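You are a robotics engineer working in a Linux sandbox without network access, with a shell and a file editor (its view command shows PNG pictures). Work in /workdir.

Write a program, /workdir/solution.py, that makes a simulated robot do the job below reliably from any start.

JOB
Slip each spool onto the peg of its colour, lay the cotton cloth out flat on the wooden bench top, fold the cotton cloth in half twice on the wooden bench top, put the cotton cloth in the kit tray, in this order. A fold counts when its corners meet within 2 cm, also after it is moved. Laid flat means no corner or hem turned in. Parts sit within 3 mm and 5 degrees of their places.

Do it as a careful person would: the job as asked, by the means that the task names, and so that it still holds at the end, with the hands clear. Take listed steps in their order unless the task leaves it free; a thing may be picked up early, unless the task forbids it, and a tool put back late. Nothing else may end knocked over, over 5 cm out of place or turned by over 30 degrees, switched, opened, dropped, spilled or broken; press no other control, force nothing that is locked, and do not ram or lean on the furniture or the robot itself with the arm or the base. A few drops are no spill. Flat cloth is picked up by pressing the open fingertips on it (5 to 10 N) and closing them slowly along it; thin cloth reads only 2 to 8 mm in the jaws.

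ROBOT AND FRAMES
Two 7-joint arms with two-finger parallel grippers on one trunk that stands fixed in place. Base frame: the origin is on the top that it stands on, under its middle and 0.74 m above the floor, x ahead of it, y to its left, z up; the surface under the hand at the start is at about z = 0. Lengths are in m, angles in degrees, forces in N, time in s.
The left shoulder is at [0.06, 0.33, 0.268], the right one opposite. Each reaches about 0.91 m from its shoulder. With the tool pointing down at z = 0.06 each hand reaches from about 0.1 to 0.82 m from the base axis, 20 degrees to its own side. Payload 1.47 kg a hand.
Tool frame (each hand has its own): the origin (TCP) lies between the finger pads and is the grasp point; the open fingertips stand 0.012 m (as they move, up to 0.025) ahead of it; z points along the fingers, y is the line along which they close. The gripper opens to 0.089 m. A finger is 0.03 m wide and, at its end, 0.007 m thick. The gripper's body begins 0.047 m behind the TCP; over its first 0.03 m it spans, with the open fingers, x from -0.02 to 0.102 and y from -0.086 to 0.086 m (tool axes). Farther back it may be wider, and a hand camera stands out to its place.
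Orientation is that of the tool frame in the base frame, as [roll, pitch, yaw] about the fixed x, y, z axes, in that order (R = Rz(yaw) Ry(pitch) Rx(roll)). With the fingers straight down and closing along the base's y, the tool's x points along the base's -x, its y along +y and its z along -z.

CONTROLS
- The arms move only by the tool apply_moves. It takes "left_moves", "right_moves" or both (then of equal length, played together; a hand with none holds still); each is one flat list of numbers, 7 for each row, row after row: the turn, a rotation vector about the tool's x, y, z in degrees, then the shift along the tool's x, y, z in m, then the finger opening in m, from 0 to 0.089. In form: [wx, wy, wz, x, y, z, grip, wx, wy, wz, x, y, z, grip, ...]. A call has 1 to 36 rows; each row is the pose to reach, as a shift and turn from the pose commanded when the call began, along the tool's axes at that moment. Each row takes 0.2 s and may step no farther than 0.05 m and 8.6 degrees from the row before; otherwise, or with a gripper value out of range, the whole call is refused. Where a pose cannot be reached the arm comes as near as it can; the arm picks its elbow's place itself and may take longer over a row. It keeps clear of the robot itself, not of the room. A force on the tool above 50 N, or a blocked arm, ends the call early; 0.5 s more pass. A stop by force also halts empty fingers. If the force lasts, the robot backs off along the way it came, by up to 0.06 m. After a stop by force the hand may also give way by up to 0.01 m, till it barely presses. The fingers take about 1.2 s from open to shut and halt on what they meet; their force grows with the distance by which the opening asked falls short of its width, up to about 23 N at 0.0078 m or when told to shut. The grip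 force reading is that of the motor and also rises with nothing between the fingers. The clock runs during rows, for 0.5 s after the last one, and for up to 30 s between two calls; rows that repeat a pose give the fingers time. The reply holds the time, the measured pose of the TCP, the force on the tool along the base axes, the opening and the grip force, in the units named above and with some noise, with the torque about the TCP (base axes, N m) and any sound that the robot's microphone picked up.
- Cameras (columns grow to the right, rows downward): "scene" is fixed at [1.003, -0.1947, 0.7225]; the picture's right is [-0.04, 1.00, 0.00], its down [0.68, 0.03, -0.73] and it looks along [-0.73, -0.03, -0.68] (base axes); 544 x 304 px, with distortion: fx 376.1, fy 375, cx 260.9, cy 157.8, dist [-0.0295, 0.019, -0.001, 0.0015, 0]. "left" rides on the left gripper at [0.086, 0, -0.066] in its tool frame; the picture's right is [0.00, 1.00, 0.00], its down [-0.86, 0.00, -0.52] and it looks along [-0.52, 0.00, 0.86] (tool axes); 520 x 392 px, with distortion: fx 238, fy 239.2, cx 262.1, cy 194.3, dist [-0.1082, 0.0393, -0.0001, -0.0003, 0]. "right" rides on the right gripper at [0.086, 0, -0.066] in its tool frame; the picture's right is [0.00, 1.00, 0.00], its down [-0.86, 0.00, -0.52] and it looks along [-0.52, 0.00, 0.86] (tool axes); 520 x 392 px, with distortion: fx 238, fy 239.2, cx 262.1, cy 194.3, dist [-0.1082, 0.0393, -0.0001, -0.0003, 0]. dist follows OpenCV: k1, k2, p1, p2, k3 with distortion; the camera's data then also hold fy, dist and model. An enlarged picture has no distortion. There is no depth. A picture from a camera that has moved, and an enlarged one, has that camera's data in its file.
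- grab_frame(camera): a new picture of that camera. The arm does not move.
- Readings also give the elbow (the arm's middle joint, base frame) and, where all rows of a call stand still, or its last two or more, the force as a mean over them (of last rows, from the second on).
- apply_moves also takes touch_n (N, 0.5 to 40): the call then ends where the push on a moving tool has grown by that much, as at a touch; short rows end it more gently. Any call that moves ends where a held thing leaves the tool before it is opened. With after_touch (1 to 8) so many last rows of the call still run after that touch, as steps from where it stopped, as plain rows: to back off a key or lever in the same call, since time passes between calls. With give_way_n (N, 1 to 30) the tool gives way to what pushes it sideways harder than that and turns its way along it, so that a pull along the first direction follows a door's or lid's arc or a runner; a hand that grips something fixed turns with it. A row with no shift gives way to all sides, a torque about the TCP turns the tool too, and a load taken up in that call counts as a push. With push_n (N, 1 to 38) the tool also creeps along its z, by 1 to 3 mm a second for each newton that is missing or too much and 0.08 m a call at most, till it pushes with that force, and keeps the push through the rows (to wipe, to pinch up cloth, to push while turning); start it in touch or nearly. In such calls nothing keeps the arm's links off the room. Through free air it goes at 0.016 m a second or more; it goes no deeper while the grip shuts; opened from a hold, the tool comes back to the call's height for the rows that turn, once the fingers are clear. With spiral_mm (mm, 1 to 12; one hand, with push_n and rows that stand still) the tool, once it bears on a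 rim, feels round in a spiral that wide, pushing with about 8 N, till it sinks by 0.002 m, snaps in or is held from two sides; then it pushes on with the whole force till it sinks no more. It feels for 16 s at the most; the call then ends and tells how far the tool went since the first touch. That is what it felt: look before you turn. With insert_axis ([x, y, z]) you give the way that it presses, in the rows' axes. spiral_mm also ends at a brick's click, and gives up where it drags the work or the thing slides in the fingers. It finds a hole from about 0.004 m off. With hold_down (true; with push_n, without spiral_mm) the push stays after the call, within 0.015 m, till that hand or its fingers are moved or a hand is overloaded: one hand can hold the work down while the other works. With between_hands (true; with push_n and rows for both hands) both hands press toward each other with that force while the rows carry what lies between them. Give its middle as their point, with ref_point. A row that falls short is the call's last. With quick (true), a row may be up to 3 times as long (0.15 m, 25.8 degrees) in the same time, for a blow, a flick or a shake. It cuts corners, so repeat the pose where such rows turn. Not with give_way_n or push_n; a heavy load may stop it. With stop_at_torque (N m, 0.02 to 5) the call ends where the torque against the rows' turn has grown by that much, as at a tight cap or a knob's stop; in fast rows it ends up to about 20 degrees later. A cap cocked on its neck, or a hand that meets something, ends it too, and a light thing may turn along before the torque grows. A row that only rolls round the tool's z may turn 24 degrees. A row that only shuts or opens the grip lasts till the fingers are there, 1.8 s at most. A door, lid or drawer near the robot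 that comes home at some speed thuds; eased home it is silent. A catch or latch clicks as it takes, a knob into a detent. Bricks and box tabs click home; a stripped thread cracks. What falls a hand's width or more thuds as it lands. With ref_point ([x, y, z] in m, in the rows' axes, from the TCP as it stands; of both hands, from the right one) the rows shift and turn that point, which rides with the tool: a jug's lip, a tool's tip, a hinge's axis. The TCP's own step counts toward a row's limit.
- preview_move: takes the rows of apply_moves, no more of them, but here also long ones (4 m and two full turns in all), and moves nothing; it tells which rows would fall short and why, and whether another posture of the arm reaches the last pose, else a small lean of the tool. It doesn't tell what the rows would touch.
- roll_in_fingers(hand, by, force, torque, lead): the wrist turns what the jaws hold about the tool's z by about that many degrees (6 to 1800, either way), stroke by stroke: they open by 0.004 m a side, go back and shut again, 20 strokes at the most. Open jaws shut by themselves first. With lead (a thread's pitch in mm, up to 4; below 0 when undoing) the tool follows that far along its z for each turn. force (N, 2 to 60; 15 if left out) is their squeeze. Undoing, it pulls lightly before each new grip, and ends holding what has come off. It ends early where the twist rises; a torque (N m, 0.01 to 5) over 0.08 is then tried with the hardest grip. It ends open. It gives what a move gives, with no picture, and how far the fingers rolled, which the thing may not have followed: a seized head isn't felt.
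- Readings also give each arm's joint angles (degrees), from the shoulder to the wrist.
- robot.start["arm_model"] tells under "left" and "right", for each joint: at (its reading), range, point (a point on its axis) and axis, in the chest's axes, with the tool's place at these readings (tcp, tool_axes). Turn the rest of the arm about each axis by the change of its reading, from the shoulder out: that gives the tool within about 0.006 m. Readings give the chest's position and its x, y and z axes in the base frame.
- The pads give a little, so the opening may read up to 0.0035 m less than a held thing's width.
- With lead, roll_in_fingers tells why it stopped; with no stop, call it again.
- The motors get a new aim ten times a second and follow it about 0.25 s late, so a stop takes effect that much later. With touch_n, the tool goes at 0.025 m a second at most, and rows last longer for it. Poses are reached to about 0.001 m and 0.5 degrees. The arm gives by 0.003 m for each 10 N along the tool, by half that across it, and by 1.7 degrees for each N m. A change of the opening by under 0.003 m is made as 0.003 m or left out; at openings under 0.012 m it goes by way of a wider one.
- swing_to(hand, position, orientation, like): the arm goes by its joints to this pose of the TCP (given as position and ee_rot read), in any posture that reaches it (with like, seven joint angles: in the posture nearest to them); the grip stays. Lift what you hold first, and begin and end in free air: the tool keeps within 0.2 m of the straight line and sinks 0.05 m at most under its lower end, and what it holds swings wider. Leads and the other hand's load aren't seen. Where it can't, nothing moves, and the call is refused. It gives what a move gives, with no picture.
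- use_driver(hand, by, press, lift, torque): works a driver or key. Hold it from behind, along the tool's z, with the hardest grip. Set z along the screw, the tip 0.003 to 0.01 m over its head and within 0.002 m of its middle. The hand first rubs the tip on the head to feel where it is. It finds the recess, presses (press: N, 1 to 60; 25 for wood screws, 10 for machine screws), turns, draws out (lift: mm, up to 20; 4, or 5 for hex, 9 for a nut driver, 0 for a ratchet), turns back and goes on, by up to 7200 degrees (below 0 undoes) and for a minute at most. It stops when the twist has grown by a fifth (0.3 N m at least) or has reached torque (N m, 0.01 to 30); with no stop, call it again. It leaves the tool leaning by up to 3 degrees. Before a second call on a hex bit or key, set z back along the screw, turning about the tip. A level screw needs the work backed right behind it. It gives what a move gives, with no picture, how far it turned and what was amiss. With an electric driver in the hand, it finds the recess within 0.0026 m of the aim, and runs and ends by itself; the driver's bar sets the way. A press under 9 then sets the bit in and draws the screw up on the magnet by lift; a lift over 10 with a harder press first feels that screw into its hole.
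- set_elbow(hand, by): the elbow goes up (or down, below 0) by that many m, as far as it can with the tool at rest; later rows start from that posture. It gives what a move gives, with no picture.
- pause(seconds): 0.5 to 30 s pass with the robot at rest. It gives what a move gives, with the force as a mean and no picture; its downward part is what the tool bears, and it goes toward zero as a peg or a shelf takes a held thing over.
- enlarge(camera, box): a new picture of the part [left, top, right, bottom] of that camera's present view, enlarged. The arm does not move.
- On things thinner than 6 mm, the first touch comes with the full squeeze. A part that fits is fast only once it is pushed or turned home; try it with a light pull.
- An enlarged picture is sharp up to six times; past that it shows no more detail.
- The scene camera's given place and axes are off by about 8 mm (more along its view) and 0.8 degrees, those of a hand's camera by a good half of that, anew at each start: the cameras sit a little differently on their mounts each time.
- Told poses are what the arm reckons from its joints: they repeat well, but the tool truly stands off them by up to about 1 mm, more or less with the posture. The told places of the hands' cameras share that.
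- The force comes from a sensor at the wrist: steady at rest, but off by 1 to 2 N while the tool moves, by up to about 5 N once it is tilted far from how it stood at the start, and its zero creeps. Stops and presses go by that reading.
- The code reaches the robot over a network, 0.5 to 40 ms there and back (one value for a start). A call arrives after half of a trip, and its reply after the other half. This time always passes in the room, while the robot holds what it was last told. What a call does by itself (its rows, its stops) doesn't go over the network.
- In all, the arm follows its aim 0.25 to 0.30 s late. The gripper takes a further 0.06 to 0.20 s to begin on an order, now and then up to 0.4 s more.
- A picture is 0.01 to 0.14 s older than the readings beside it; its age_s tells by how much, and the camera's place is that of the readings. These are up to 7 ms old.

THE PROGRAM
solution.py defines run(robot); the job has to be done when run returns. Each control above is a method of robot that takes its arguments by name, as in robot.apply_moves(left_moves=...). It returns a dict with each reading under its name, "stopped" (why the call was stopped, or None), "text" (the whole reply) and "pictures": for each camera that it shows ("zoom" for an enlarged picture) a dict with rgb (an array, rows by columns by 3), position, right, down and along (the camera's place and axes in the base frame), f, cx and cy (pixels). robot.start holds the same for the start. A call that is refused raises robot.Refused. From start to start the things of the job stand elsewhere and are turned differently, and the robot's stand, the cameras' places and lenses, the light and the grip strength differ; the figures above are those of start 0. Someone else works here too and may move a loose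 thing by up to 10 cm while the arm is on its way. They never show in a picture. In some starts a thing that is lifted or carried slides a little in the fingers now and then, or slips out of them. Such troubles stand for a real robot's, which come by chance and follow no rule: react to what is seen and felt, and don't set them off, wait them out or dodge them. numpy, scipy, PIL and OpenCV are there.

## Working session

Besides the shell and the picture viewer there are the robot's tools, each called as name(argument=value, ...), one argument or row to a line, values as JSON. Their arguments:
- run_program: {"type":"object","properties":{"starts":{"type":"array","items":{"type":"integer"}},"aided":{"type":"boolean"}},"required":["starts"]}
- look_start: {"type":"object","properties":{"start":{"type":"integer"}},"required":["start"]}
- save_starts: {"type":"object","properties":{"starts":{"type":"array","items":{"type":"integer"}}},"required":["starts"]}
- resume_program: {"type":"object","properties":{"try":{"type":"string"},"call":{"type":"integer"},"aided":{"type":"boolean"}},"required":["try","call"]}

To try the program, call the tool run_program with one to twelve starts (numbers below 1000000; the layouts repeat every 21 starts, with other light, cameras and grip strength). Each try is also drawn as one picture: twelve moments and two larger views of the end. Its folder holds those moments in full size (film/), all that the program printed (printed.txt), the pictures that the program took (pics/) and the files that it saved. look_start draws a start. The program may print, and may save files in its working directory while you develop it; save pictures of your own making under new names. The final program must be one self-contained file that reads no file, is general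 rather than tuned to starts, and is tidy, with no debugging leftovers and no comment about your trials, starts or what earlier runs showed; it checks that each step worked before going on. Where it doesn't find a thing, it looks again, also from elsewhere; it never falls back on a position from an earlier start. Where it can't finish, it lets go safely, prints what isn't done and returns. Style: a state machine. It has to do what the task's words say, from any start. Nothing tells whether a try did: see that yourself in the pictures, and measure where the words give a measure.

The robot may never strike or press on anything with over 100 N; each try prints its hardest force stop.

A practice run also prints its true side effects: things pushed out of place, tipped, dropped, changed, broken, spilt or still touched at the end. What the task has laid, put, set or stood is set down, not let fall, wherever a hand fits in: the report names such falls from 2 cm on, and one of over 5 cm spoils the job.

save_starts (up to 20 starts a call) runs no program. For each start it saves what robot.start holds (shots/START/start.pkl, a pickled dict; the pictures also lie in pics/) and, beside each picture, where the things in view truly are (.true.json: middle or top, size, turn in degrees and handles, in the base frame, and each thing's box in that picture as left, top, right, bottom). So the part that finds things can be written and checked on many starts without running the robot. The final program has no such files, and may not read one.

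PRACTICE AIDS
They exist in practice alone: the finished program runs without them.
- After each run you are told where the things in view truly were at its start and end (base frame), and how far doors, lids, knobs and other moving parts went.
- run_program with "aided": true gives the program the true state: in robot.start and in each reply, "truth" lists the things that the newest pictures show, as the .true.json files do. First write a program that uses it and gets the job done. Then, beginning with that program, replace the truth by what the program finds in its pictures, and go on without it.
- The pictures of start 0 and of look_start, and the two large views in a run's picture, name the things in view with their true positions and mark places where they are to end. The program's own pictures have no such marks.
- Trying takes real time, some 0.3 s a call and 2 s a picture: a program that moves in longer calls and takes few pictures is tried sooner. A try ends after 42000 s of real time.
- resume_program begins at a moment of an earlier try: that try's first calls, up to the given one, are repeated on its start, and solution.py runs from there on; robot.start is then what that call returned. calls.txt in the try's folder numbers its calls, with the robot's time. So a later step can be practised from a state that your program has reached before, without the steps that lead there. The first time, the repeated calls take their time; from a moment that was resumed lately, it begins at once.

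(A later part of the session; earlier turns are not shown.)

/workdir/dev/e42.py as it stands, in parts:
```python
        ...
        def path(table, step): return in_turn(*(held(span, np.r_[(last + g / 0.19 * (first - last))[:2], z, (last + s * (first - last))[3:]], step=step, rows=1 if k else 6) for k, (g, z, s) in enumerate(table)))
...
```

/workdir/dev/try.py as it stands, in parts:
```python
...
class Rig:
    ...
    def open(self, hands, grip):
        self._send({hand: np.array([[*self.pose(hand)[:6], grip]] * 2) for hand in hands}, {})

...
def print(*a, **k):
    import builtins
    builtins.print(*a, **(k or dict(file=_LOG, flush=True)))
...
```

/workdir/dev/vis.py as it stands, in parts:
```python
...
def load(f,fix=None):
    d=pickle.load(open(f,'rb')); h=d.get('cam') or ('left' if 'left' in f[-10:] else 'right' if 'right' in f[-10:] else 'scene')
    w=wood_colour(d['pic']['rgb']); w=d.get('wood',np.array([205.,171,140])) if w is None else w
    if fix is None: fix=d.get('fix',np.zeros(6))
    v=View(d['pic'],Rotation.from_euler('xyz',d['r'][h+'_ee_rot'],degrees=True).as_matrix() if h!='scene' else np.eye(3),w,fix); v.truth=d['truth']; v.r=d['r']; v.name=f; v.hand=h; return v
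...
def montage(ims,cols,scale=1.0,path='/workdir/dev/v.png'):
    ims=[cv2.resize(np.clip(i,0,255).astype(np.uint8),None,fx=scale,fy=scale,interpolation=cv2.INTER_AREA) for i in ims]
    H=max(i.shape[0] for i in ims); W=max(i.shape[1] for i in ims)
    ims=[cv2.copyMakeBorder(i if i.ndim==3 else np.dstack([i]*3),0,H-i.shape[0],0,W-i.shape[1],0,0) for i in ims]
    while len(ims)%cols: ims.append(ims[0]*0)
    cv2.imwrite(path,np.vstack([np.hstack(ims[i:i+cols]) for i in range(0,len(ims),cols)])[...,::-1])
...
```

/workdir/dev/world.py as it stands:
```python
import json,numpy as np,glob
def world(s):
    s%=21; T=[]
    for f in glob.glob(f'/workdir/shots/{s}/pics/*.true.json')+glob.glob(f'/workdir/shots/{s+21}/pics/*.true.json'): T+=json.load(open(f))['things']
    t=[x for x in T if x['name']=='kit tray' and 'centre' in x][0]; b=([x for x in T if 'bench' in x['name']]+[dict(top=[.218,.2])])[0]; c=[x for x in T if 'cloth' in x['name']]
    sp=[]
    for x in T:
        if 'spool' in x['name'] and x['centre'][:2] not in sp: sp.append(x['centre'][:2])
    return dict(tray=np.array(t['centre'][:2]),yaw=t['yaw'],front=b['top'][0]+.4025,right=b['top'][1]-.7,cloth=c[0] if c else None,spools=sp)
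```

```bash
cd /workdir; ls runs/053_start143 runs/053_start143/pics | head -120; cat runs/053_start143/calls.txt | sed -n 30,110p | cut -c1-160
```

```text
runs/053_start143:
calls.txt
film
film.png
k003_survey_left.pkl
k004_survey_right.pkl
k007_survey_left.pkl
k008_survey_right.pkl
k011_survey_left.pkl
k012_survey_right.pkl
k014_survey_left.pkl
k015_survey_right.pkl
k017_mount_spools_left.pkl
k021_mount_spools_left.pkl
k026_mount_spools_left.pkl
k031_mount_spools_left.pkl
k034_mount_spools_left.pkl
k039_mount_spools_left.pkl
k045_mount_spools_left.pkl
k050_mount_spools_left.pkl
k056_mount_spools_left.pkl
k064_mount_spools_left.pkl
k066_mount_spools_left.pkl
k071_mount_spools_left.pkl
k073_mount_spools_left.pkl
k075_mount_spools_left.pkl
k077_mount_spools_left.pkl
k079_mount_spools_left.pkl
k081_mount_spools_left.pkl
k087_mount_spools_left.pkl
k089_mount_spools_left.pkl
k094_mount_spools_left.pkl
k096_mount_spools_left.pkl
k098_mount_spools_left.pkl
k100_mount_spools_left.pkl
k102_mount_spools_left.pkl
k104_mount_spools_left.pkl
k110_mount_spools_left.pkl
k112_mount_spools_left.pkl
k117_mount_spools_left.pkl
k119_mount_spools_left.pkl
k121_mount_spools_left.pkl
k123_mount_spools_left.pkl
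k125_mount_spools_left.pkl
k127_mount_spools_left.pkl
k133_mount_spools_left.pkl
k135_mount_spools_left.pkl
k140_mount_spools_left.pkl
k142_mount_spools_left.pkl
k144_mount_spools_left.pkl
k146_mount_spools_left.pkl
k148_mount_spools_left.pkl
k150_mount_spools_left.pkl
k156_mount_spools_left.pkl
k158_mount_spools_left.pkl
k163_mount_spools_left.pkl
k165_mount_spools_left.pkl
k167_mount_spools_left.pkl
k169_mount_spools_left.pkl
k171_mount_spools_left.pkl
k173_mount_spools_left.pkl
k179_mount_spools_left.pkl
k181_mount_spools_left.pkl
k186_mount_spools_left.pkl
k188_mount_spools_left.pkl
k190_mount_spools_left.pkl
k192_mount_spools_left.pkl
k194_mount_spools_left.pkl
k196_mount_spools_left.pkl
k202_mount_spools_left.pkl
k204_mount_spools_left.pkl
k209_mount_spools_left.pkl
k211_mount_spools_left.pkl
k213_mount_spools_left.pkl
k215_mount_spools_left.pkl
k217_mount_spools_left.pkl
k219_mount_spools_left.pkl
k225_mount_spools_left.pkl
k227_mount_spools_left.pkl
k232_mount_spools_left.pkl
k234_mount_spools_left.pkl
k236_mount_spools_left.pkl
k238_mount_spools_left.pkl
k240_mount_spools_left.pkl
k242_mount_spools_left.pkl
k248_mount_spools_left.pkl
k250_mount_spools_left.pkl
k255_mount_spools_left.pkl
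k257_mount_spools_left.pkl
k259_mount_spools_left.pkl
k261_mount_spools_left.pkl
k263_mount_spools_left.pkl
k265_mount_spools_left.pkl
k271_mount_spools_left.pkl
k273_mount_spools_left.pkl
k278_mount_spools_left.pkl
k280_mount_spools_left.pkl
k282_mount_spools_left.pkl
k284_mount_spools_left.pkl
k286_mount_spools_left.pkl
k288_mount_spools_left.pkl
log.txt
pics
printed.txt
solution.py

runs/053_start143/pics:
000_left.json
000_left.png
000_right.json
000_right.png
000_scene.json
000_scene.png
003_left.json
003_left.png
004_right.json
004_right.png
008_left.json
008_left.png
009_right.json
30 38.0 s apply_moves
31 38.0 s enlarge
32 39.6 s swing_to
33 41.4 s apply_moves
34 41.4 s enlarge
35 42.6 s apply_moves
36 44.4 s apply_moves
37 45.7 s apply_moves
38 48.6 s apply_moves
39 48.7 s enlarge
40 50.6 s apply_moves
41 54.6 s apply_moves
42 55.6 s apply_moves
43 56.7 s apply_moves
44 58.2 s apply_moves
45 58.3 s enlarge
46 59.5 s apply_moves
47 61.2 s apply_moves
48 62.6 s apply_moves
49 65.1 s apply_moves
50 65.2 s enlarge
51 67.1 s apply_moves
52 71.1 s apply_moves
53 72.3 s apply_moves
54 73.2 s apply_moves
55 74.5 s apply_moves
56 74.6 s enlarge
57 75.8 s apply_moves
58 77.5 s apply_moves
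59 78.9 s apply_moves
60 80.8 s apply_moves
61 82.4 s apply_moves
62 83.2 s apply_moves
63 84.9 s apply_moves
64 85.0 s enlarge
65 86.7 s apply_moves
66 86.8 s enlarge
67 88.0 s apply_moves
68 89.7 s apply_moves
69 91.3 s apply_moves
70 93.4 s apply_moves
71 93.4 s enlarge
72 96.0 s apply_moves
73 96.0 s enlarge
74 99.0 s apply_moves
75 99.0 s enlarge
76 100.8 s apply_moves
77 100.9 s enlarge
78 103.0 s apply_moves
79 103.1 s enlarge
80 105.7 s apply_moves
81 105.7 s enlarge
82 107.9 s apply_moves
83 111.5 s apply_moves
84 112.8 s apply_moves
85 113.8 s apply_moves
86 116.0 s apply_moves
87 116.0 s enlarge
88 118.5 s apply_moves
89 118.5 s enlarge
90 119.7 s apply_moves
91 121.5 s apply_moves
92 122.8 s apply_moves
93 125.1 s apply_moves
94 125.2 s enlarge
95 127.8 s apply_moves
96 127.8 s enlarge
97 129.9 s apply_moves
98 130.0 s enlarge
99 131.8 s apply_moves
100 131.9 s enlarge
101 134.0 s apply_moves
102 134.1 s enlarge
103 135.9 s apply_moves
104 135.9 s enlarge
105 138.8 s apply_moves
106 142.5 s apply_moves
107 144.7 s apply_moves
108 145.6 s apply_moves
109 147.8 s apply_moves
110 147.8 s enlarge
```

```bash
cd /workdir/dev; cat vis.py resume.py hooks.py | head -260; python3 - <<'E'
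import sys; sys.path.insert(0,'/workdir/dev')
from vis import *
d='/workdir/runs/053_start143/'
ims=[load(d+f).picture['rgb'] for f in ('k026_mount_spools_left.pkl','k031_mount_spools_left.pkl','k064_mount_spools_left.pkl','k071_mount_spools_left.pkl')]
montage(ims,2,1.3)
E
```

```text
import pickle,glob,sys,os,numpy as np,cv2,time,json
ns={}
exec(''.join(open(f).read() for f in sorted(glob.glob('/workdir/src/*.py'))),ns); globals().update(ns)
np.set_printoptions(precision=3,suppress=True,linewidth=200)
def load(f,fix=None):
    d=pickle.load(open(f,'rb')); h=d.get('cam') or ('left' if 'left' in f[-10:] else 'right' if 'right' in f[-10:] else 'scene')
    w=wood_colour(d['pic']['rgb']); w=d.get('wood',np.array([205.,171,140])) if w is None else w
    if fix is None: fix=d.get('fix',np.zeros(6))
    v=View(d['pic'],Rotation.from_euler('xyz',d['r'][h+'_ee_rot'],degrees=True).as_matrix() if h!='scene' else np.eye(3),w,fix); v.truth=d['truth']; v.r=d['r']; v.name=f; v.hand=h; return v
def dirs(run): return sorted(glob.glob(f'/workdir/runs/{run}_start*'),key=lambda d:int(d.split('start')[-1]))
def show(rgb): return np.ascontiguousarray(np.clip(rgb*[205,171,140],0,255).astype(np.uint8))
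def montage(ims,cols,scale=1.0,path='/workdir/dev/v.png'):
    ims=[cv2.resize(np.clip(i,0,255).astype(np.uint8),None,fx=scale,fy=scale,interpolation=cv2.INTER_AREA) for i in ims]
    H=max(i.shape[0] for i in ims); W=max(i.shape[1] for i in ims)
    ims=[cv2.copyMakeBorder(i if i.ndim==3 else np.dstack([i]*3),0,H-i.shape[0],0,W-i.shape[1],0,0) for i in ims]
    while len(ims)%cols: ims.append(ims[0]*0)
    cv2.imwrite(path,np.vstack([np.hstack(ims[i:i+cols]) for i in range(0,len(ims),cols)])[...,::-1])
if os.path.exists('/workdir/dev/v.png'): os.remove('/workdir/dev/v.png')


def resumed(robot, folder):
    """A Job for a resumed try, with what the earlier try had found."""
    import glob
    s0 = pickle.load(open(f'/workdir/shots/{START % 21}/start.pkl', 'rb'))
    for k in ('arm_model', 'chest position'):
        if k not in robot.start: robot.start[k] = s0[k]
    if 'left_position' not in robot.start: robot.start.update({k: v for k, v in robot.pause(seconds=0.5).items() if k != 'pictures'})
    job = Dev.job = Job(robot); place = job.place; L = open(folder + '/log.txt').read().split('\n')
    line = [l for l in L if l.startswith('SURVEY')][0]
    job.rig.front, job.rig.right_edge = float([l for l in L if l.startswith('FRONT')][0].split()[1]), int(line.split()[4]) / 1000
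    for h in HANDS:
        x = pickle.load(open(sorted(glob.glob(folder + f'/k*_{h}.pkl'))[-1], 'rb'))
        place.eyes.fix[h], place.eyes.wood[h] = x['fix'], x['wood']
        place.eyes.wide(h)
    spools = [l for l in L if l.startswith('SPOOLS')][-1]
    pegs = np.array(eval(spools.split('pegs')[1])) / 1000
    place.tray = Tray(pegs, eval(spools.split('filled')[1].split('pegs')[0]), np.array(eval(line.split('tray')[1].split('cloth')[0])) / 1000 - pegs.mean(0))
    place.cloth_at = np.array(Dev.cloth['centre'][:2]); job.spreading.laid = True; job.steps = ['haul'] * 2
    return job


# ---- development hooks (not part of the final program)
import os, pickle, time, traceback
START = int(os.getcwd().split('start')[-1].split('_')[0])
_LOG = open('log.txt', 'w')
def log(*a): print(' '.join(map(str, a)).replace('np.float64', '').replace('np.', ''), file=_LOG, flush=True)
def print(*a, **k):
    import builtins
    builtins.print(*a, **(k or dict(file=_LOG, flush=True)))
def mm(x): return np.round(np.asarray(x, float) * 1000).astype(int).tolist()
class Dev: t = 0; n = 0; truth = None; t0 = time.time(); tag = ''; job = None; why = None; cloth = None
def tcloth(): return Dev.cloth
def tspread():
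    c = np.array(Dev.cloth['own_corners']); d = sorted(dist(a, b) for i, a in enumerate(c) for b in c[:i]); return mm([d[1], d[-1]])
def show(tag=''):
    c = tcloth()
    if c: log('TRUE', tag, 'call', Dev.n, mm(c['own_corners']), 'open', c['lies_open'], 'top', c['top_z'], 'spread', tspread())
_call = Rig.call
def _logged(self, control, **kw):
    r = _call(self, control, **kw)
    Dev.n += 1
    if r.get('truth'):
        Dev.truth = r['truth']; Dev.cloth = next((t for t in Dev.truth if 'cloth' in t['name'] and 'own_corners' in t), Dev.cloth)
    if 'left_position' in r and not r.get('pictures'):
        opt = ' '.join(f'{k}={v}' for k, v in kw.items() if k not in ('left_moves', 'right_moves', 'like', 'position', 'orientation', 'hand', 'insert_axis'))
        Dev.t = r['time_s']
        for h in HANDS:
            if h + '_moves' in kw or kw.get('hand') == h:
                log(f"  [{Dev.n}] t={r['time_s']} {h[0]}{' swing' * (control == 'swing_to')} p={self.position(h).round(4).tolist()} o={[round(x) for x in self.pose(h)[3:6]]} F={r[h+'_force']} w={self.width(h)} gf={r[h+'_gripper_force']} j={[round(x) for x in self.joints(h)]} {opt} {'STOP '+r['stopped'][:110] if r['stopped'] else ''}")
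        if 'spiral_mm' in kw: log('   TEXT', r.get('text', '')[-300:].replace('\n', ' '))
    return r
Rig.call = _logged
_view = Eyes._view
def _view2(self, hand, picture):
    v = _view(self, hand, picture)
    if type(self.rig.robot).__name__ != 'Fake' or os.environ.get('KEEP'):
        pickle.dump(dict(pic=picture, cam=hand, truth=Dev.truth, wood=v.wood, fix=self.fix[hand], r={k: x for k, x in self.rig.now.items() if k not in ('pictures', 'truth', 'text', 'arm_model')}), open(f"k{Dev.n:03d}_{Dev.tag}_{hand}.pkl", 'wb'))
    return v
Eyes._view = _view2
def explain(rig,balls):
    R=Arm.RADII; out={}
    D=spatial.distance.cdist(balls['left'],balls['right'])-R[:,None]-R; out['arms%s'%(tuple(int(i) for i in np.unravel_index(D.argmin(),D.shape)),)]=D.min()
    out['rack']=(np.linalg.norm(np.maximum(balls['right'][:,:2]-[rig.RACK_FRONT,rig.right_edge-0.015],0),axis=1)-R).min()
    for h,own in balls.items():
        h=h[0]; out[h+'wall']=(own[:,0]-R).min()-rig.REAR_LIMIT
        out[h+'bench']=(np.linalg.norm(np.maximum(own[Arm.PALM,::2]-[rig.front,0],0),axis=1)-R[Arm.PALM]).min()
        out[h+'sway']=rig.ELBOW_SWAY-abs((own[5,:2]-own[2,:2])@perp(unit(own[11,:2]-own[2,:2])))
        D=spatial.distance.cdist(own,rig.things[:,:3])-R[:,None]-rig.things[:,3]; i,j=np.unravel_index(D.argmin(),D.shape); out[f"{h}{i}{'pole' if j<len(Rig.POLE) else 'spool' if j>=len(rig.things)-4 else 'rim'}"]=D.min()
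        out[h+'self']=(np.linalg.norm(own[Arm.HAND,None]-own[:3],axis=2)-R[Arm.HAND,None]-R[:3]).min()+0.015
    k=min(out,key=out.get); return f'{k}{out[k]*1000:.0f}'
class Lazy:
    def __init__(s, *a): s.a = a
    def __repr__(s): return explain(*s.a)
_inv, _gap = Arm.inverse, Rig.gap
def _inv2(self, q, position, rot, **k):
    r = _inv(self, q, position, rot, **k)
    if r is None: Dev.why = f'IK{self.hand[0]}{mm(position)}{np.round(q).astype(int).tolist()}'.replace(' ', '')
    return r
def _gap2(self, balls):
    v = _gap(self, balls)
    if v < 0:
        Dev.why = Lazy(self, dict(balls))
    return v
Arm.inverse, Rig.gap = _inv2, _gap2
def _state(name):
    f = getattr(Job, name)
    def g(self):
        Dev.job = self; Dev.tag = name + (str(dict(spread=0, flat=0, puckered=0, strip=1).get(self.form, 2)) if name == 'inspect' else ''); c0 = time.process_time()
        log('STATE', name, 't', Dev.t, 'real', round(time.time() - Dev.t0))
        if name in globals().get('STOP_AT', ()) or time.time() - Dev.t0 > globals().get('MAX_REAL', 5400): return 'end'
        try:
            r = f(self)
        except Trouble as e:
            log('TROUBLE', e, [f'{x.name}:{x.lineno}' for x in traceback.extract_tb(e.__traceback__)[1:]], Dev.why); show('trouble'); raise
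        except Exception:
            log('CRASH', traceback.format_exc()); raise
        if name == 'survey':
            p = self.place; log('SURVEY', 'front', mm(self.rig.front), 'right', mm(self.rig.right_edge), 'tray', mm(p.tray.centre), 'cloth', mm(p.cloth_at), {h: (mm(x[:3]), np.degrees(x[3:]).round(2).tolist()) for h, x in p.eyes.fix.items()})
        if name == 'mount_spools': log('SPOOLS', [(mm(t['centre']), t['tilt']) for t in Dev.truth or [] if 'spool' in t['name']], 'filled', self.place.tray.filled, 'pegs', mm(list(self.place.tray.pegs.values())))
        if name == 'feel_edge': log('FRONT', round(self.rig.front, 4))
        if name == 'inspect':
            c = self.cloth; fr = c.frame()
            log('SEEN', Dev.tag, 'area', round(c.area / SIZE ** 2, 3), 'cut', int(c.cut.sum()), fr and ('corners', mm(fr[0]), 'sides', mm(np.linalg.norm(fr[0] - np.roll(fr[0], 1, 0), axis=1)), 'gaps', mm(fr[1])), '->', r); show(Dev.tag)
        if time.process_time() - c0 > 5: log('  cpu', round(time.process_time() - c0))
        return r
    setattr(Job, name, g)
for _n in Job.LIMITS: _state(_n)
def _trace(cls, name, say):
    f = getattr(cls, name)
    def g(self, *a, **k):
        try: r = f(self, *a, **k)
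        except Trouble: log(name.upper(), 'failed', say(self, None, *a, **k)); raise
        log(name.upper(), say(self, r, *a, **k)); return r
    setattr(cls, name, g)
_w = lambda s: [(s.rig.width(h), s.rig.now[h + '_gripper_force']) for h in HANDS]
_trace(Fingers, 'pinch', lambda s, r, ways, d: ({h: (mm(w['tip'][:2]), round(w['yaw']), np.round(w['lean']).tolist()) for h, w in ways.items()}, _w(s)))
_trace(Spreading, 'lay_by', lambda s, r, facing, ends: (r, facing, [(mm(ends[h].place), getattr(Dev, 'worths', {}).get(id(ends[h]), 0)) for h in HANDS], mm(s.place.cloth_at) if r else str(Dev.why)))
_trace(Spreading, 'draw', lambda s, r, c, f, t: (r, mm(c.place), round(c.clean, 2), mm(t)))
_trace(Brink, 'clamp', lambda s, r, front, *a: (r, {h: mm(x) for h, x in front.items()}, _w(s)) if r is not False else (r, Dev.why))
_trace(Folding, 'first', lambda s, r, *a: mm(s.place.cloth_at))
_trace(Stowing, 'stow', lambda s, r, *a: (mm(s.place.tray.bay), round(bearing(s.place.tray.along)), s.rig.pose('left')[3:6].round().tolist()))
_trace(Spools, 'slip_on', lambda s, r, peg, tilt: (r, np.round(peg * 1000, 1).tolist(), tilt, round(s.height(), 4)))
_share = hanging_depths
def hanging_depths(view, left, right):
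    v = _share(view, left, right); log('HANG', round(np.median(v), 3), 'span', mm(dist(left, right)), 'max', round(v.max(), 3)); show('hang')
    pickle.dump(dict(pic=view.picture, cam='scene', truth=Dev.truth, wood=view.wood, tips=(left, right), r={}), open(f'k{Dev.n:03d}_hang_scene.pkl', 'wb')); return v
_choices = Spreading.choices
def _choices2(self, cloth):
    r = _choices(self, cloth); Dev.worths = {}
    for k, (w, a, b) in enumerate(r): Dev.worths[id(a)] = Dev.worths[id(b)] = f"{'fresh' if a.jaws < 0.045 else '#'}{k}:{w:.1f}"
    log('CHOICES', 'stale', self.stale, [(round(float(w), 1), mm(a.place), mm(b.place)) for w, a, b in r[:4]]); return r
Spreading.choices = _choices2
_trace(Spools, 'stand_up', lambda s, r, view, colour: (colour, [(mm(t['centre']), t['tilt'], t['yaw']) for t in Dev.truth or [] if 'spool' in t['name']]))
_trace(Spools, 'take_toppled', lambda s, r, spot, axis: (r, mm(spot), round(axis), s.rig.pose(s.hand)[3:6].round().tolist(), [(mm(t['centre']), t['tilt'], t['yaw']) for t in Dev.truth or [] if 'spool' in t['name'] and t['tilt'] > 5]))
_carry = Fingers.carry
def _carry2(self, ways):
    _carry(self, ways)
    if Dev.tag in ('fold_twice', 'stow') and len(ways['left']) == 2 and max(map(self.rig.width, HANDS)) > 0.005 and type(self.rig.robot).__name__ != 'Fake':
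        self.place.eyes.wide(max(HANDS, key=self.rig.width))
Fingers.carry = _carry2
_trace(Fingers, 'stroke', lambda s, r, corners, centre, pull=0.0: (r, {h: mm(c) for h, c in corners.items()}, 'pull', mm(pull), '' if r else Dev.why))
def _dragged(self, corner, f=Folding.dragged):
    r = f(self, corner); log('DRAGGED', mm(corner), round(float(r) * 1000, 1)); show('k=.82'); return r
Folding.dragged = _dragged
_carry_b = Fingers.carry
def _carry3(self, ways):
    _carry_b(self, ways)
    if Dev.tag == 'fold_twice' and len(ways['left']) == 2 and type(self.rig.robot).__name__ != 'Fake':
        self.place.eyes.wide('right'); show('clamp' if 'by' not in ways['left'][0] else 'landed')
Fingers.carry = _carry3
_carry_c = Fingers.carry
def _carry4(self, ways):
    if Dev.tag == 'spread' and len(ways['left']) == 6 and ways['left'][1].get('rows') == 6:
        rows = (self.rig.plan(ways) or [None])[0]
        log('LAYPATH', [mm(np.array(ways['left'][k]['p'])[::2]) for k in (0, -1)], rows and {h: np.round(min(r, key=lambda x: x[0])[3:6]).tolist() for h, r in rows.items()})
    _carry_c(self, ways)
Fingers.carry = _carry4
```

View /workdir/dev/v.png

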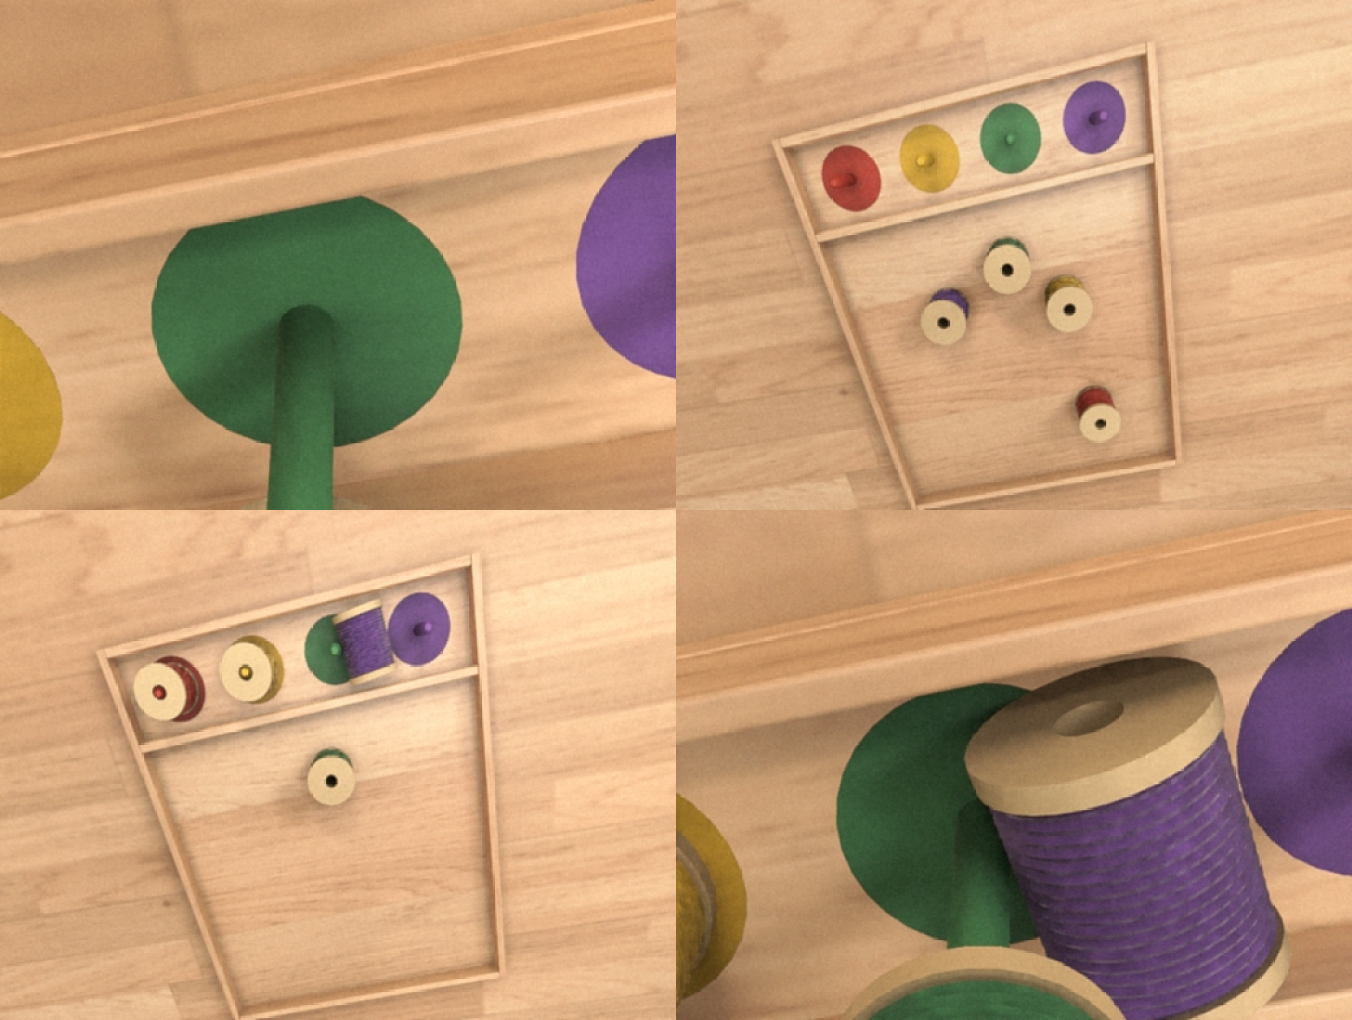

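```bash
cd /workdir; grep -l "TAKE_TOPPLED\|STAND_UP" runs/*/log.txt | head -20; grep -h "TAKE_TOPPLED\|STAND_UP" runs/*/log.txt | cut -c1-260 | head -30; grep -n "TOPPLE" -r dev/*.py | head; grep -n "spool_balls\|rim_balls\|find_toppled" src/*.py; python3 - <<'E'
import pickle
d=pickle.load(open('/workdir/runs/053_start143/k064_mount_spools_left.pkl','rb'))
for t in d['truth']: print({k:v for k,v in t.items() if k not in('box',)})
E
```

```text
runs/037_start64/log.txt
runs/037_start73/log.txt
runs/044_start143/log.txt
TAKE_TOPPLED (28, [393, 331], 115, [115.0, -12.0, 25.0], [([393, 330, 86], 90, 25.0)])
STAND_UP ('purple', [([524, 446, 27], 0, 105.0), ([520, 386, 27], 0, 96.0), ([516, 327, 27], 0, 63.0), ([380, 349, 27], 180, 69.0)])
TAKE_TOPPLED (28, [427, 284], 68, [68.0, 10.0, 26.0], [([428, 286, 88], 90, 158.0)])
STAND_UP ('yellow', [([421, 107, 27], 0, -58.0), ([404, 267, 27], 180, 154.0), ([309, 149, 27], 0, -53.0), ([252, 170, 27], 0, -45.0)])
TAKE_TOPPLED (28, [403, 255], 0, [-0.0, 28.0, -0.0], [([406, 255, 87], 90, 90.0)])
STAND_UP ('green', [([476, 375, 27], 0, 128.0), ([479, 315, 27], 0, 104.0), ([315, 253, 27], 0, 93.0), ([483, 195, 27], 0, 76.0)])
dev/fake.py:22:        s.lying={3:float(os.environ['TOPPLE'])} if os.environ.get('TOPPLE') else {}; s.spools=sp; s.held={h:None for h in HANDS}; s.lays=0; s.closed={}
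dev/topple.py:3:    if START in TOPPLE_IN and not self.place.tray.loose and not hasattr(Dev, 'toppled'):
dev/topple.py:10:                rig.go(path); rig.move({hand: dict(by=[0, 0, -0.02], step=0.004)}, touch_n=3); rig.move({hand: dict(grip=0.06)}); rig.go(off); log('TOPPLED on purpose'); raise Trouble('test')
src/c_kit.py:62:def find_toppled(view, centre, half, colour, peg):
src/c_kit.py:95:    def rim_balls(self):
src/c_kit.py:101:    def spool_balls(self):
src/e_bench.py:135:        self.rig.things = np.vstack([Rig.POLE, self.tray.rim_balls(), self.tray.spool_balls()])
src/f_spools.py:102:        spot, _ = find_toppled(view, tray.centre, 0.3, colour, tray.pegs[colour])
src/f_spools.py:103:        spot, axis = find_toppled(self.place.look(spot, 0.06), spot, 0.06, colour, tray.pegs[colour])
src/f_spools.py:104:        with self.rig.minding(tray.spool_balls()):
{'name': 'twine spool', 'centre': [0.476, 0.374, 0.027], 'size': [0.034, 0.034, 0.042], 'yaw': 128.0, 'tilt': 0, 'foot_top_z': [0.006, 0.048]}
{'name': 'twine spool', 'centre': [0.477, 0.315, 0.027], 'size': [0.034, 0.034, 0.042], 'yaw': 108.0, 'tilt': 0, 'foot_top_z': [0.006, 0.048]}
{'name': 'twine spool', 'centre': [0.4, 0.271, 0.027], 'size': [0.034, 0.034, 0.042], 'yaw': 98.0, 'tilt': 180, 'foot_top_z': [0.006, 0.048]}
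{'name': 'twine spool', 'centre': [0.481, 0.234, 0.023], 'size': [0.034, 0.034, 0.042], 'yaw': 99.0, 'tilt': 90, 'foot_top_z': [-0.001, 0.047]}
{'name': 'cotton cloth', 'centre': [0.297, -0.401, 0.023], 'corners': [[0.372, -0.473, 0.001], [0.382, -0.314, 0.031], [0.255, -0.304, 0.001], [0.195, -0.486, 0.018]], 'top_z': 0.073, 'own_corners': [[0.195, -0.486, 0.018], [0.284, -0.458, 0.036], [0.349, -0.481, 0.003], [0.255, -0.304, 0.001]], 'lies_open': 0.23}
{'name': 'wooden bench top', 'top': [0.218, 0.13, 0.0], 'size': [1.4, 0.805], 'yaw': 90.0}
{'name': 'kit tray', 'top': [0.321, 0.278, 0.006], 'size': [0.25, 0.247], 'yaw': -88.0}
{'name': 'kit tray', 'centre': [0.352, 0.28, 0.025], 'size': [0.262, 0.322, 0.05], 'yaw': -88.0, 'tilt': 0, 'foot_top_z': [0.0, 0.05]}
```

```bash
cd /workdir; cat dev/dry.py | head -220; cat dev/dryall.sh
```

```text
import os; os.environ['OMP_NUM_THREADS']=os.environ['OPENBLAS_NUM_THREADS']='1'
import sys,time; sys.path.insert(0,'/workdir/dev')
from fake import *
cv2.setNumThreads(1)
n=int(sys.argv[1]); ns=load(n,'/workdir/dev/try.py'); f=Fake(n,ns); t=time.time(); ns['run'](f); L=open('log.txt').read().splitlines()
short={'survey':'V','mount_spools':'M','feel_edge':'E','inspect':'.','spread':'S','haul':'h','fold_once':'1','bring_out':'b','fold_twice':'2','turn_round':'r','stow':'T','finish':'F','smooth':'m','pat':'p'}
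print(n,''.join(short[l.split()[1]] if l.startswith('STATE') else '!' if l.startswith('TROUBLE') else 'd' if l.startswith('DRAW (True') else '' for l in L),'sim',f.r['time_s'],'cpu',round(time.time()-t),L[-1],*[l[:330] for l in L if l.startswith('TROUBLE')][:1])
#!/bin/bash
cd /workdir; echo ${@:-$(seq 0 20)} | tr ' ' '\n' | xargs -P 2 -I{} sh -c 'python3 dev/dry.py {} 2>&1 | tail -3' | sort -n
```

```bash
cd /workdir; cat dev/topple.py; cat dev/fake.py | cut -c1-260; for r in 037_start64 037_start73 044_start143; do grep -n "TAKE_TOPPLED\|TOPPLED on\|STATE mount" runs/$r/log.txt | cut -c1-80; ls runs/$r | grep mount | tr '\n' ' '; done
```

```text
_deliver = Spools.deliver
def _deliver2(self, colour, tilt):
    if START in TOPPLE_IN and not self.place.tray.loose and not hasattr(Dev, 'toppled'):
        Dev.toppled = True; rig, hand = self.rig, self.hand; rng = np.random.default_rng(START); tray = self.place.tray
        for _ in range(60):
            yaw = rng.uniform(0, 360); spot = tray.bay + rng.uniform(-0.06, 0.06, 2)
            way = dict(tip=[*spot, 0.05], yaw=yaw, lean=-(56 + tilt) * towards(yaw)); path = {hand: [dict(z=0.13), at_height(way, 0.1), way]}; off = {hand: [dict(z=0.14)]}
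            with rig.minding(tray.spool_balls()): ok = rig.can(path, {hand: dict(by=[0, 0, -0.012])}, off)
            if ok:
                rig.go(path); rig.move({hand: dict(by=[0, 0, -0.02], step=0.004)}, touch_n=3); rig.move({hand: dict(grip=0.06)}); rig.go(off); log('TOPPLED on purpose'); raise Trouble('test')
    return _deliver(self, colour, tilt)
Spools.deliver = _deliver2
# kinematic stand-in for the robot with a crude renderer and a scripted cloth, to catch errors offline
import pickle,numpy as np,json,glob,os,sys,cv2
from scipy.spatial.transform import Rotation
from world import world
WOOD=np.array([205.,171,140]); HANDS=('left','right')
def tinted(t,g): return WOOD*g*np.exp([t[0],0,t[1]])
def tw(a): return np.array([np.cos(np.radians(a)),np.sin(np.radians(a))])
def perp(v): return np.array([-v[1],v[0]])
def unit(v): return v/np.linalg.norm(v)
class Fake:
    class Refused(Exception): pass
    def __init__(s,n,ns):
        s.start=pickle.load(open(f'/workdir/shots/{n}/start.pkl','rb')); s.ns=ns; s.w=w=world(n); s.rng=np.random.default_rng(n)
        s.r=dict(s.start); s.r['pictures']={}
        s.arm={h:ns['Arm'](h,s.start['arm_model'][h],np.array(s.start['chest position'])) for h in HANDS}
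        t=cv2.GaussianBlur(s.rng.normal(size=(1200,1200)).astype(np.float32),(0,0),2.0); s.tex=1+0.035*t/t.std()
        u=tw(w['yaw']); v=perp(u); s.cols=list(ns['COLOURS'].values())
        s.pegs=[w['tray']+0.1275*v+a*u for a in (.09,.03,-.03,-.09)]
        sp=[]
        for p in w['spools']:
            if all(np.linalg.norm(np.subtract(p,q))>0.02 for q in sp): sp.append(np.array(p))
        s.lying={3:float(os.environ['TOPPLE'])} if os.environ.get('TOPPLE') else {}; s.spools=sp; s.held={h:None for h in HANDS}; s.lays=0; s.closed={}
        c=np.array(w['cloth']['own_corners'])[:,:2]; s.hem(c[2],c[3],0.13); s.log=[]
    def hem(s,a,b,depth):
        e=unit(b-a); n=perp(e); s.poly=np.array([a,b,b+n*0.06,(a+b)/2+n*depth*0.8,a+n*0.06]); s.origin=(a+b)/2; s.e=e
    def rect(s,c,t,L,W,e,origin):
        p=perp(t); s.poly=np.array([c+t*L/2*i+p*W/2*j for i,j in ((1,-1),(1,1),(-1,1),(-1,-1))]); s.e=e; s.origin=origin
    def R(s,h): return Rotation.from_euler('xyz',s.r[h+'_ee_rot'],degrees=True).as_matrix()
    def P(s,h): return np.array(s.r[h+'_position'])
    def _set(s,h,p,R,q):
        s.r[h+'_position']=list(p); s.r[h+'_ee_rot']=list(Rotation.from_matrix(R).as_euler('xyz',degrees=True)); s.r[h+'_joint angles']=list(q)
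    def swing_to(s,hand,position,orientation,like):
        s._set(hand,position,Rotation.from_euler('xyz',orientation,degrees=True).as_matrix(),like); s.r['time_s']=round(s.r['time_s']+3.5,1); return dict(s.r)
    def apply_moves(s,left_moves=None,right_moves=None,**o):
        tag=s.ns['Dev'].tag; before={h:(s.P(h),s.R(h)) for h in HANDS}; released=[]
        if left_moves and right_moves: assert len(left_moves)==len(right_moves)
        for h,m in (('left',left_moves),('right',right_moves)):
            if m is None: continue
            m=np.array(m).reshape(-1,7); p0=s.P(h); R0=s.R(h); q=np.array(s.r[h+'_joint angles']); pp,Rp=p0,R0; assert len(m)<=36
            if tag=='spread' and h=='left' and o.get('touch_n',9)<2: m=m.copy(); d=np.linalg.norm(p0-s.P('right')); m[:,3:6]*=(0.329-d)/(0.345-d)
            for row in m:
                p=p0+R0@row[3:6]; R=R0@Rotation.from_rotvec(row[:3],degrees=True).as_matrix()
                assert np.linalg.norm(p-pp)<=0.05 and s.ns['turn_between'](R,Rp)<=8.6,('row too long',np.linalg.norm(p-pp),s.ns['turn_between'](R,Rp))
                q2=s.arm[h].inverse(q,p,R,steps=30); q=q if q2 is None else q2; pp,Rp=p,R
            s._set(h,p,R,q); g=m[-1,6]; pad=(p+0.012*R[:,2])
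            if g==0 and s.held[h] is None:
                k=[i for i,x in enumerate(s.spools) if np.linalg.norm(x-pad[:2])<0.01]
                s.held[h]=k[0] if k and tag=='mount_spools' else 'cloth'; s.closed[h]=pad[:2]
            elif g>0.01 and s.held[h] is not None:
                if s.held[h]=='cloth': released.append(h)
                else: s.spools[s.held[h]]=(before[h][0]+0.012*before[h][1][:,2])[:2]; s.lying.pop(s.held[h],0)
                s.held[h]=None
            s.r[h+'_width']=g if s.held[h] is None else 0.004 if s.held[h]=='cloth' else 0.033; s.r[h+'_gripper_force']=22 if g==0 else 0
            s.r[h+'_force']=[0,0,o.get('push_n',0)]
            if 'push_n' in o and tag in ('haul','bring_out','turn_round') and (h=='right' or right_moves is None):
                D=R@R0.T; s.poly=(s.poly-p0[:2])@D[:2,:2].T+p[:2]; s.origin=s.poly.mean(0)
        if released:
            mid=np.mean([before[h][0][:2] for h in released],axis=0); X=np.array([1.,0])
            if tag=='spread' and len(released)==2:
                s.lays+=1; s.rect(mid+[0.009-0.325+0.1775,0],X,0.355,0.355,perp(X),mid)
                if s.lays<int(os.environ.get('LAYS',1)): p=s.poly; s.poly=np.array([p[0],p[1]-0.06*perp(X),p[1]-0.12*X,p[2],p[3]])
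            elif tag=='spread':
                a,b=s.poly[:2].copy(); d=mid-s.closed[released[0]]; near=np.linalg.norm(a-s.closed[released[0]])<np.linalg.norm(b-s.closed[released[0]])
                if near: a=a+d; b=a+unit(b-a)*min(np.linalg.norm(b-a),0.28)
                else: b=b+d; a=b+unit(a-b)*min(np.linalg.norm(b-a),0.28)
                s.hem(a,b,0.16)
            elif tag=='fold_once': s.rect(mid+[0,0.01-0.0885],X,0.355,0.177,X,mid)
            elif tag=='fold_twice' and mid[0]>s.w['front']-0.1: pass
            elif tag=='fold_twice': c=np.array([s.poly[:,0].min()+0.089,s.poly[:,1].mean()]); s.rect(c,X,0.177,0.177,X,c)
            elif tag=='stow':
                d=s.ns['Dev'].job.place.tray.bay; t=tw(s.w['yaw']); s.rect(d,t,0.177,0.177,t,d)
        if tag=='feel_edge' and o.get('touch_n')==3:
            s.r['right_position'][0]=s.w['front']+0.0196; return dict(s.r,stopped='touch')
        s.r['time_s']=round(s.r['time_s']+0.5+0.2*(len(left_moves or right_moves)//7),1); return dict(s.r)
    def pause(s,seconds): return dict(s.r)
    def camera(s,h):
        R=s.R(h); return dict(position=s.P(h)+R@[0.086,0,-0.066],right=R@[0,1,0.],down=R@[-0.8562,0,-0.5167],along=R@[-0.5167,0,0.8562],f=238.,cx=262.1,cy=194.3)
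    def render(s,c):
        X,Y=np.meshgrid((np.arange(520)-c['cx'])/c['f'],(np.arange(392)-c['cy'])/c['f']); ray=X[...,None]*c['right']+Y[...,None]*c['down']+c['along']
        k=-1/np.minimum(ray[...,2:],-1e-3); at=lambda z:c['position'][:2]+ray[...,:2]*k*(c['position'][2]-z)
        p=at(0); on=(p[...,0]<s.w['front']+0.011)&(p[...,1]>s.w['right']-0.015); q=np.where(on[...,None],p,at(-0.74)); q=((q+1.2)/0.002).astype(np.float32)
        im=cv2.remap(s.tex,q[...,0],q[...,1],cv2.INTER_LINEAR,borderMode=cv2.BORDER_WRAP)[...,None]*WOOD
        def disc(x,r,z,col):
            d=at(z)-x; im[d[...,0]**2+d[...,1]**2<r*r]=col
        for x,col in zip(s.pegs,s.cols): disc(x,0.021,0.007,tinted(col,0.5))
        p=at(0.003); inside=np.zeros(p.shape[:2],bool)
        for a,b in zip(s.poly,np.roll(s.poly,-1,0)):
            inside^=((a[1]>p[...,1])!=(b[1]>p[...,1]))&(p[...,0]<(b[0]-a[0])*(p[...,1]-a[1])/(b[1]-a[1]+1e-12)+a[0])
        inside&=p[...,0]<s.w['front']+0.021
        white=np.cos(2*np.pi*((p-s.origin)@s.e-0.0045)/0.0236)>0.75
        im[inside]=tinted((-0.45,0.65),0.55); im[inside&white]=tinted((-0.2,0.25),1.1)
        for i,x in enumerate(s.spools):
            if i in s.held.values(): continue
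            if i in s.lying:
                d=at(0.026)-x; a=tw(s.lying[i]); u,v=np.abs(d@a),np.abs(d@perp(a)); im[(u<0.021)&(v<0.017)]=tinted((-0.1,0.02),1.2); im[(u<0.0175)&(v<0.0155)]=tinted(s.cols[i],0.5); continue
            for z in (0.008,0.016,0.024,0.032,0.04): disc(x,0.015,z,tinted(s.cols[i],0.5))
            disc(x,0.017,0.048,tinted((-0.1,0.02),1.2)); disc(x,0.005,0.048,WOOD*0.3)
        return dict(c,rgb=np.clip(cv2.GaussianBlur(im,(0,0),0.6)-4,0,255).astype(np.uint8))
    def grab_frame(s,camera): return dict(stopped=None,pictures={camera:s.start['pictures']['scene'] if camera=='scene' else s.render(s.camera(camera))})
    def enlarge(s,camera,box):
        c=s.camera(camera); k=520/(box[2]-box[0])/1.07; assert min(box)>=0 and box[2]<=520 and box[3]<=392
        c.update(f=238*k,cx=260+(c['cx']-(box[0]+box[2])/2)*k,cy=196+(c['cy']-(box[1]+box[3])/2)*k); return dict(stopped=None,pictures={'zoom':s.render(c)})
def load(n,path='/workdir/solution.py'):
    os.makedirs(f'/tmp/start{n}',exist_ok=True); os.chdir(f'/tmp/start{n}')
    ns={}; exec(compile(open(path).read(),path,'exec'),ns); real=ns["_share"]; ns["hanging_depths"]=lambda *a:real(*a)*0+(0.3 if ns["Dev"].job.visits["spread"]>=int(os.environ.get("BUNCH",0)) else 0.2); return ns
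12:STATE mount_spools t 20.1 real 62
55:TOPPLED on purpose
60:STATE mount_spools t 93.7 real 335
68:TAKE_TOPPLED (28, [393, 331], 115, [115.0, -12.0, 25.0], [([393, 330, 86], 90
78:STATE mount_spools t 118.2 real 434
93:STATE mount_spools t 140.2 real 516
k018_mount_spools_left.pkl k021_mount_spools_left.pkl k026_mount_spools_left.pkl k032_mount_spools_left.pkl k037_mount_spools_left.pkl k043_mount_spools_left.pkl k048_mount_spools_left.pkl k055_mount_spools_left.pkl k065_mount_spools_left.pkl k067_mount_spools_left.pkl k083_mount_spools_left.pkl k085_mount_spools_left.pkl k090_mount_spools_left.pkl k096_mount_spools_left.pkl 12:STATE mount_spools t 17.3 real 53
57:TOPPLED on purpose
62:STATE mount_spools t 97.8 real 365
69:TAKE_TOPPLED (28, [427, 284], 68, [68.0, 10.0, 26.0], [([428, 286, 88], 90, 1
79:STATE mount_spools t 124.7 real 466
94:STATE mount_spools t 145.8 real 547
k016_mount_spools_left.pkl k018_mount_spools_left.pkl k023_mount_spools_left.pkl k030_mount_spools_left.pkl k035_mount_spools_left.pkl k043_mount_spools_left.pkl k048_mount_spools_left.pkl k054_mount_spools_left.pkl k064_mount_spools_left.pkl k066_mount_spools_left.pkl k081_mount_spools_left.pkl k083_mount_spools_left.pkl k088_mount_spools_left.pkl k094_mount_spools_left.pkl 11:STATE mount_spools t 16.0 real 33
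26:STATE mount_spools t 35.7 real 48
60:STATE mount_spools t 91.0 real 104
67:TAKE_TOPPLED (28, [403, 255], 0, [-0.0, 28.0, -0.0], [([406, 255, 87], 90, 90
77:STATE mount_spools t 119.5 real 131
93:STATE mount_spools t 143.1 real 154
k017_mount_spools_left.pkl k021_mount_spools_left.pkl k029_mount_spools_left.pkl k032_mount_spools_left.pkl k037_mount_spools_left.pkl k043_mount_spools_left.pkl k048_mount_spools_left.pkl k054_mount_spools_left.pkl k059_mount_spools_left.pkl k065_mount_spools_left.pkl k067_mount_spools_left.pkl k082_mount_spools_left.pkl k085_mount_spools_left.pkl k090_mount_spools_left.pkl k096_mount_spools_left.pkl 
```

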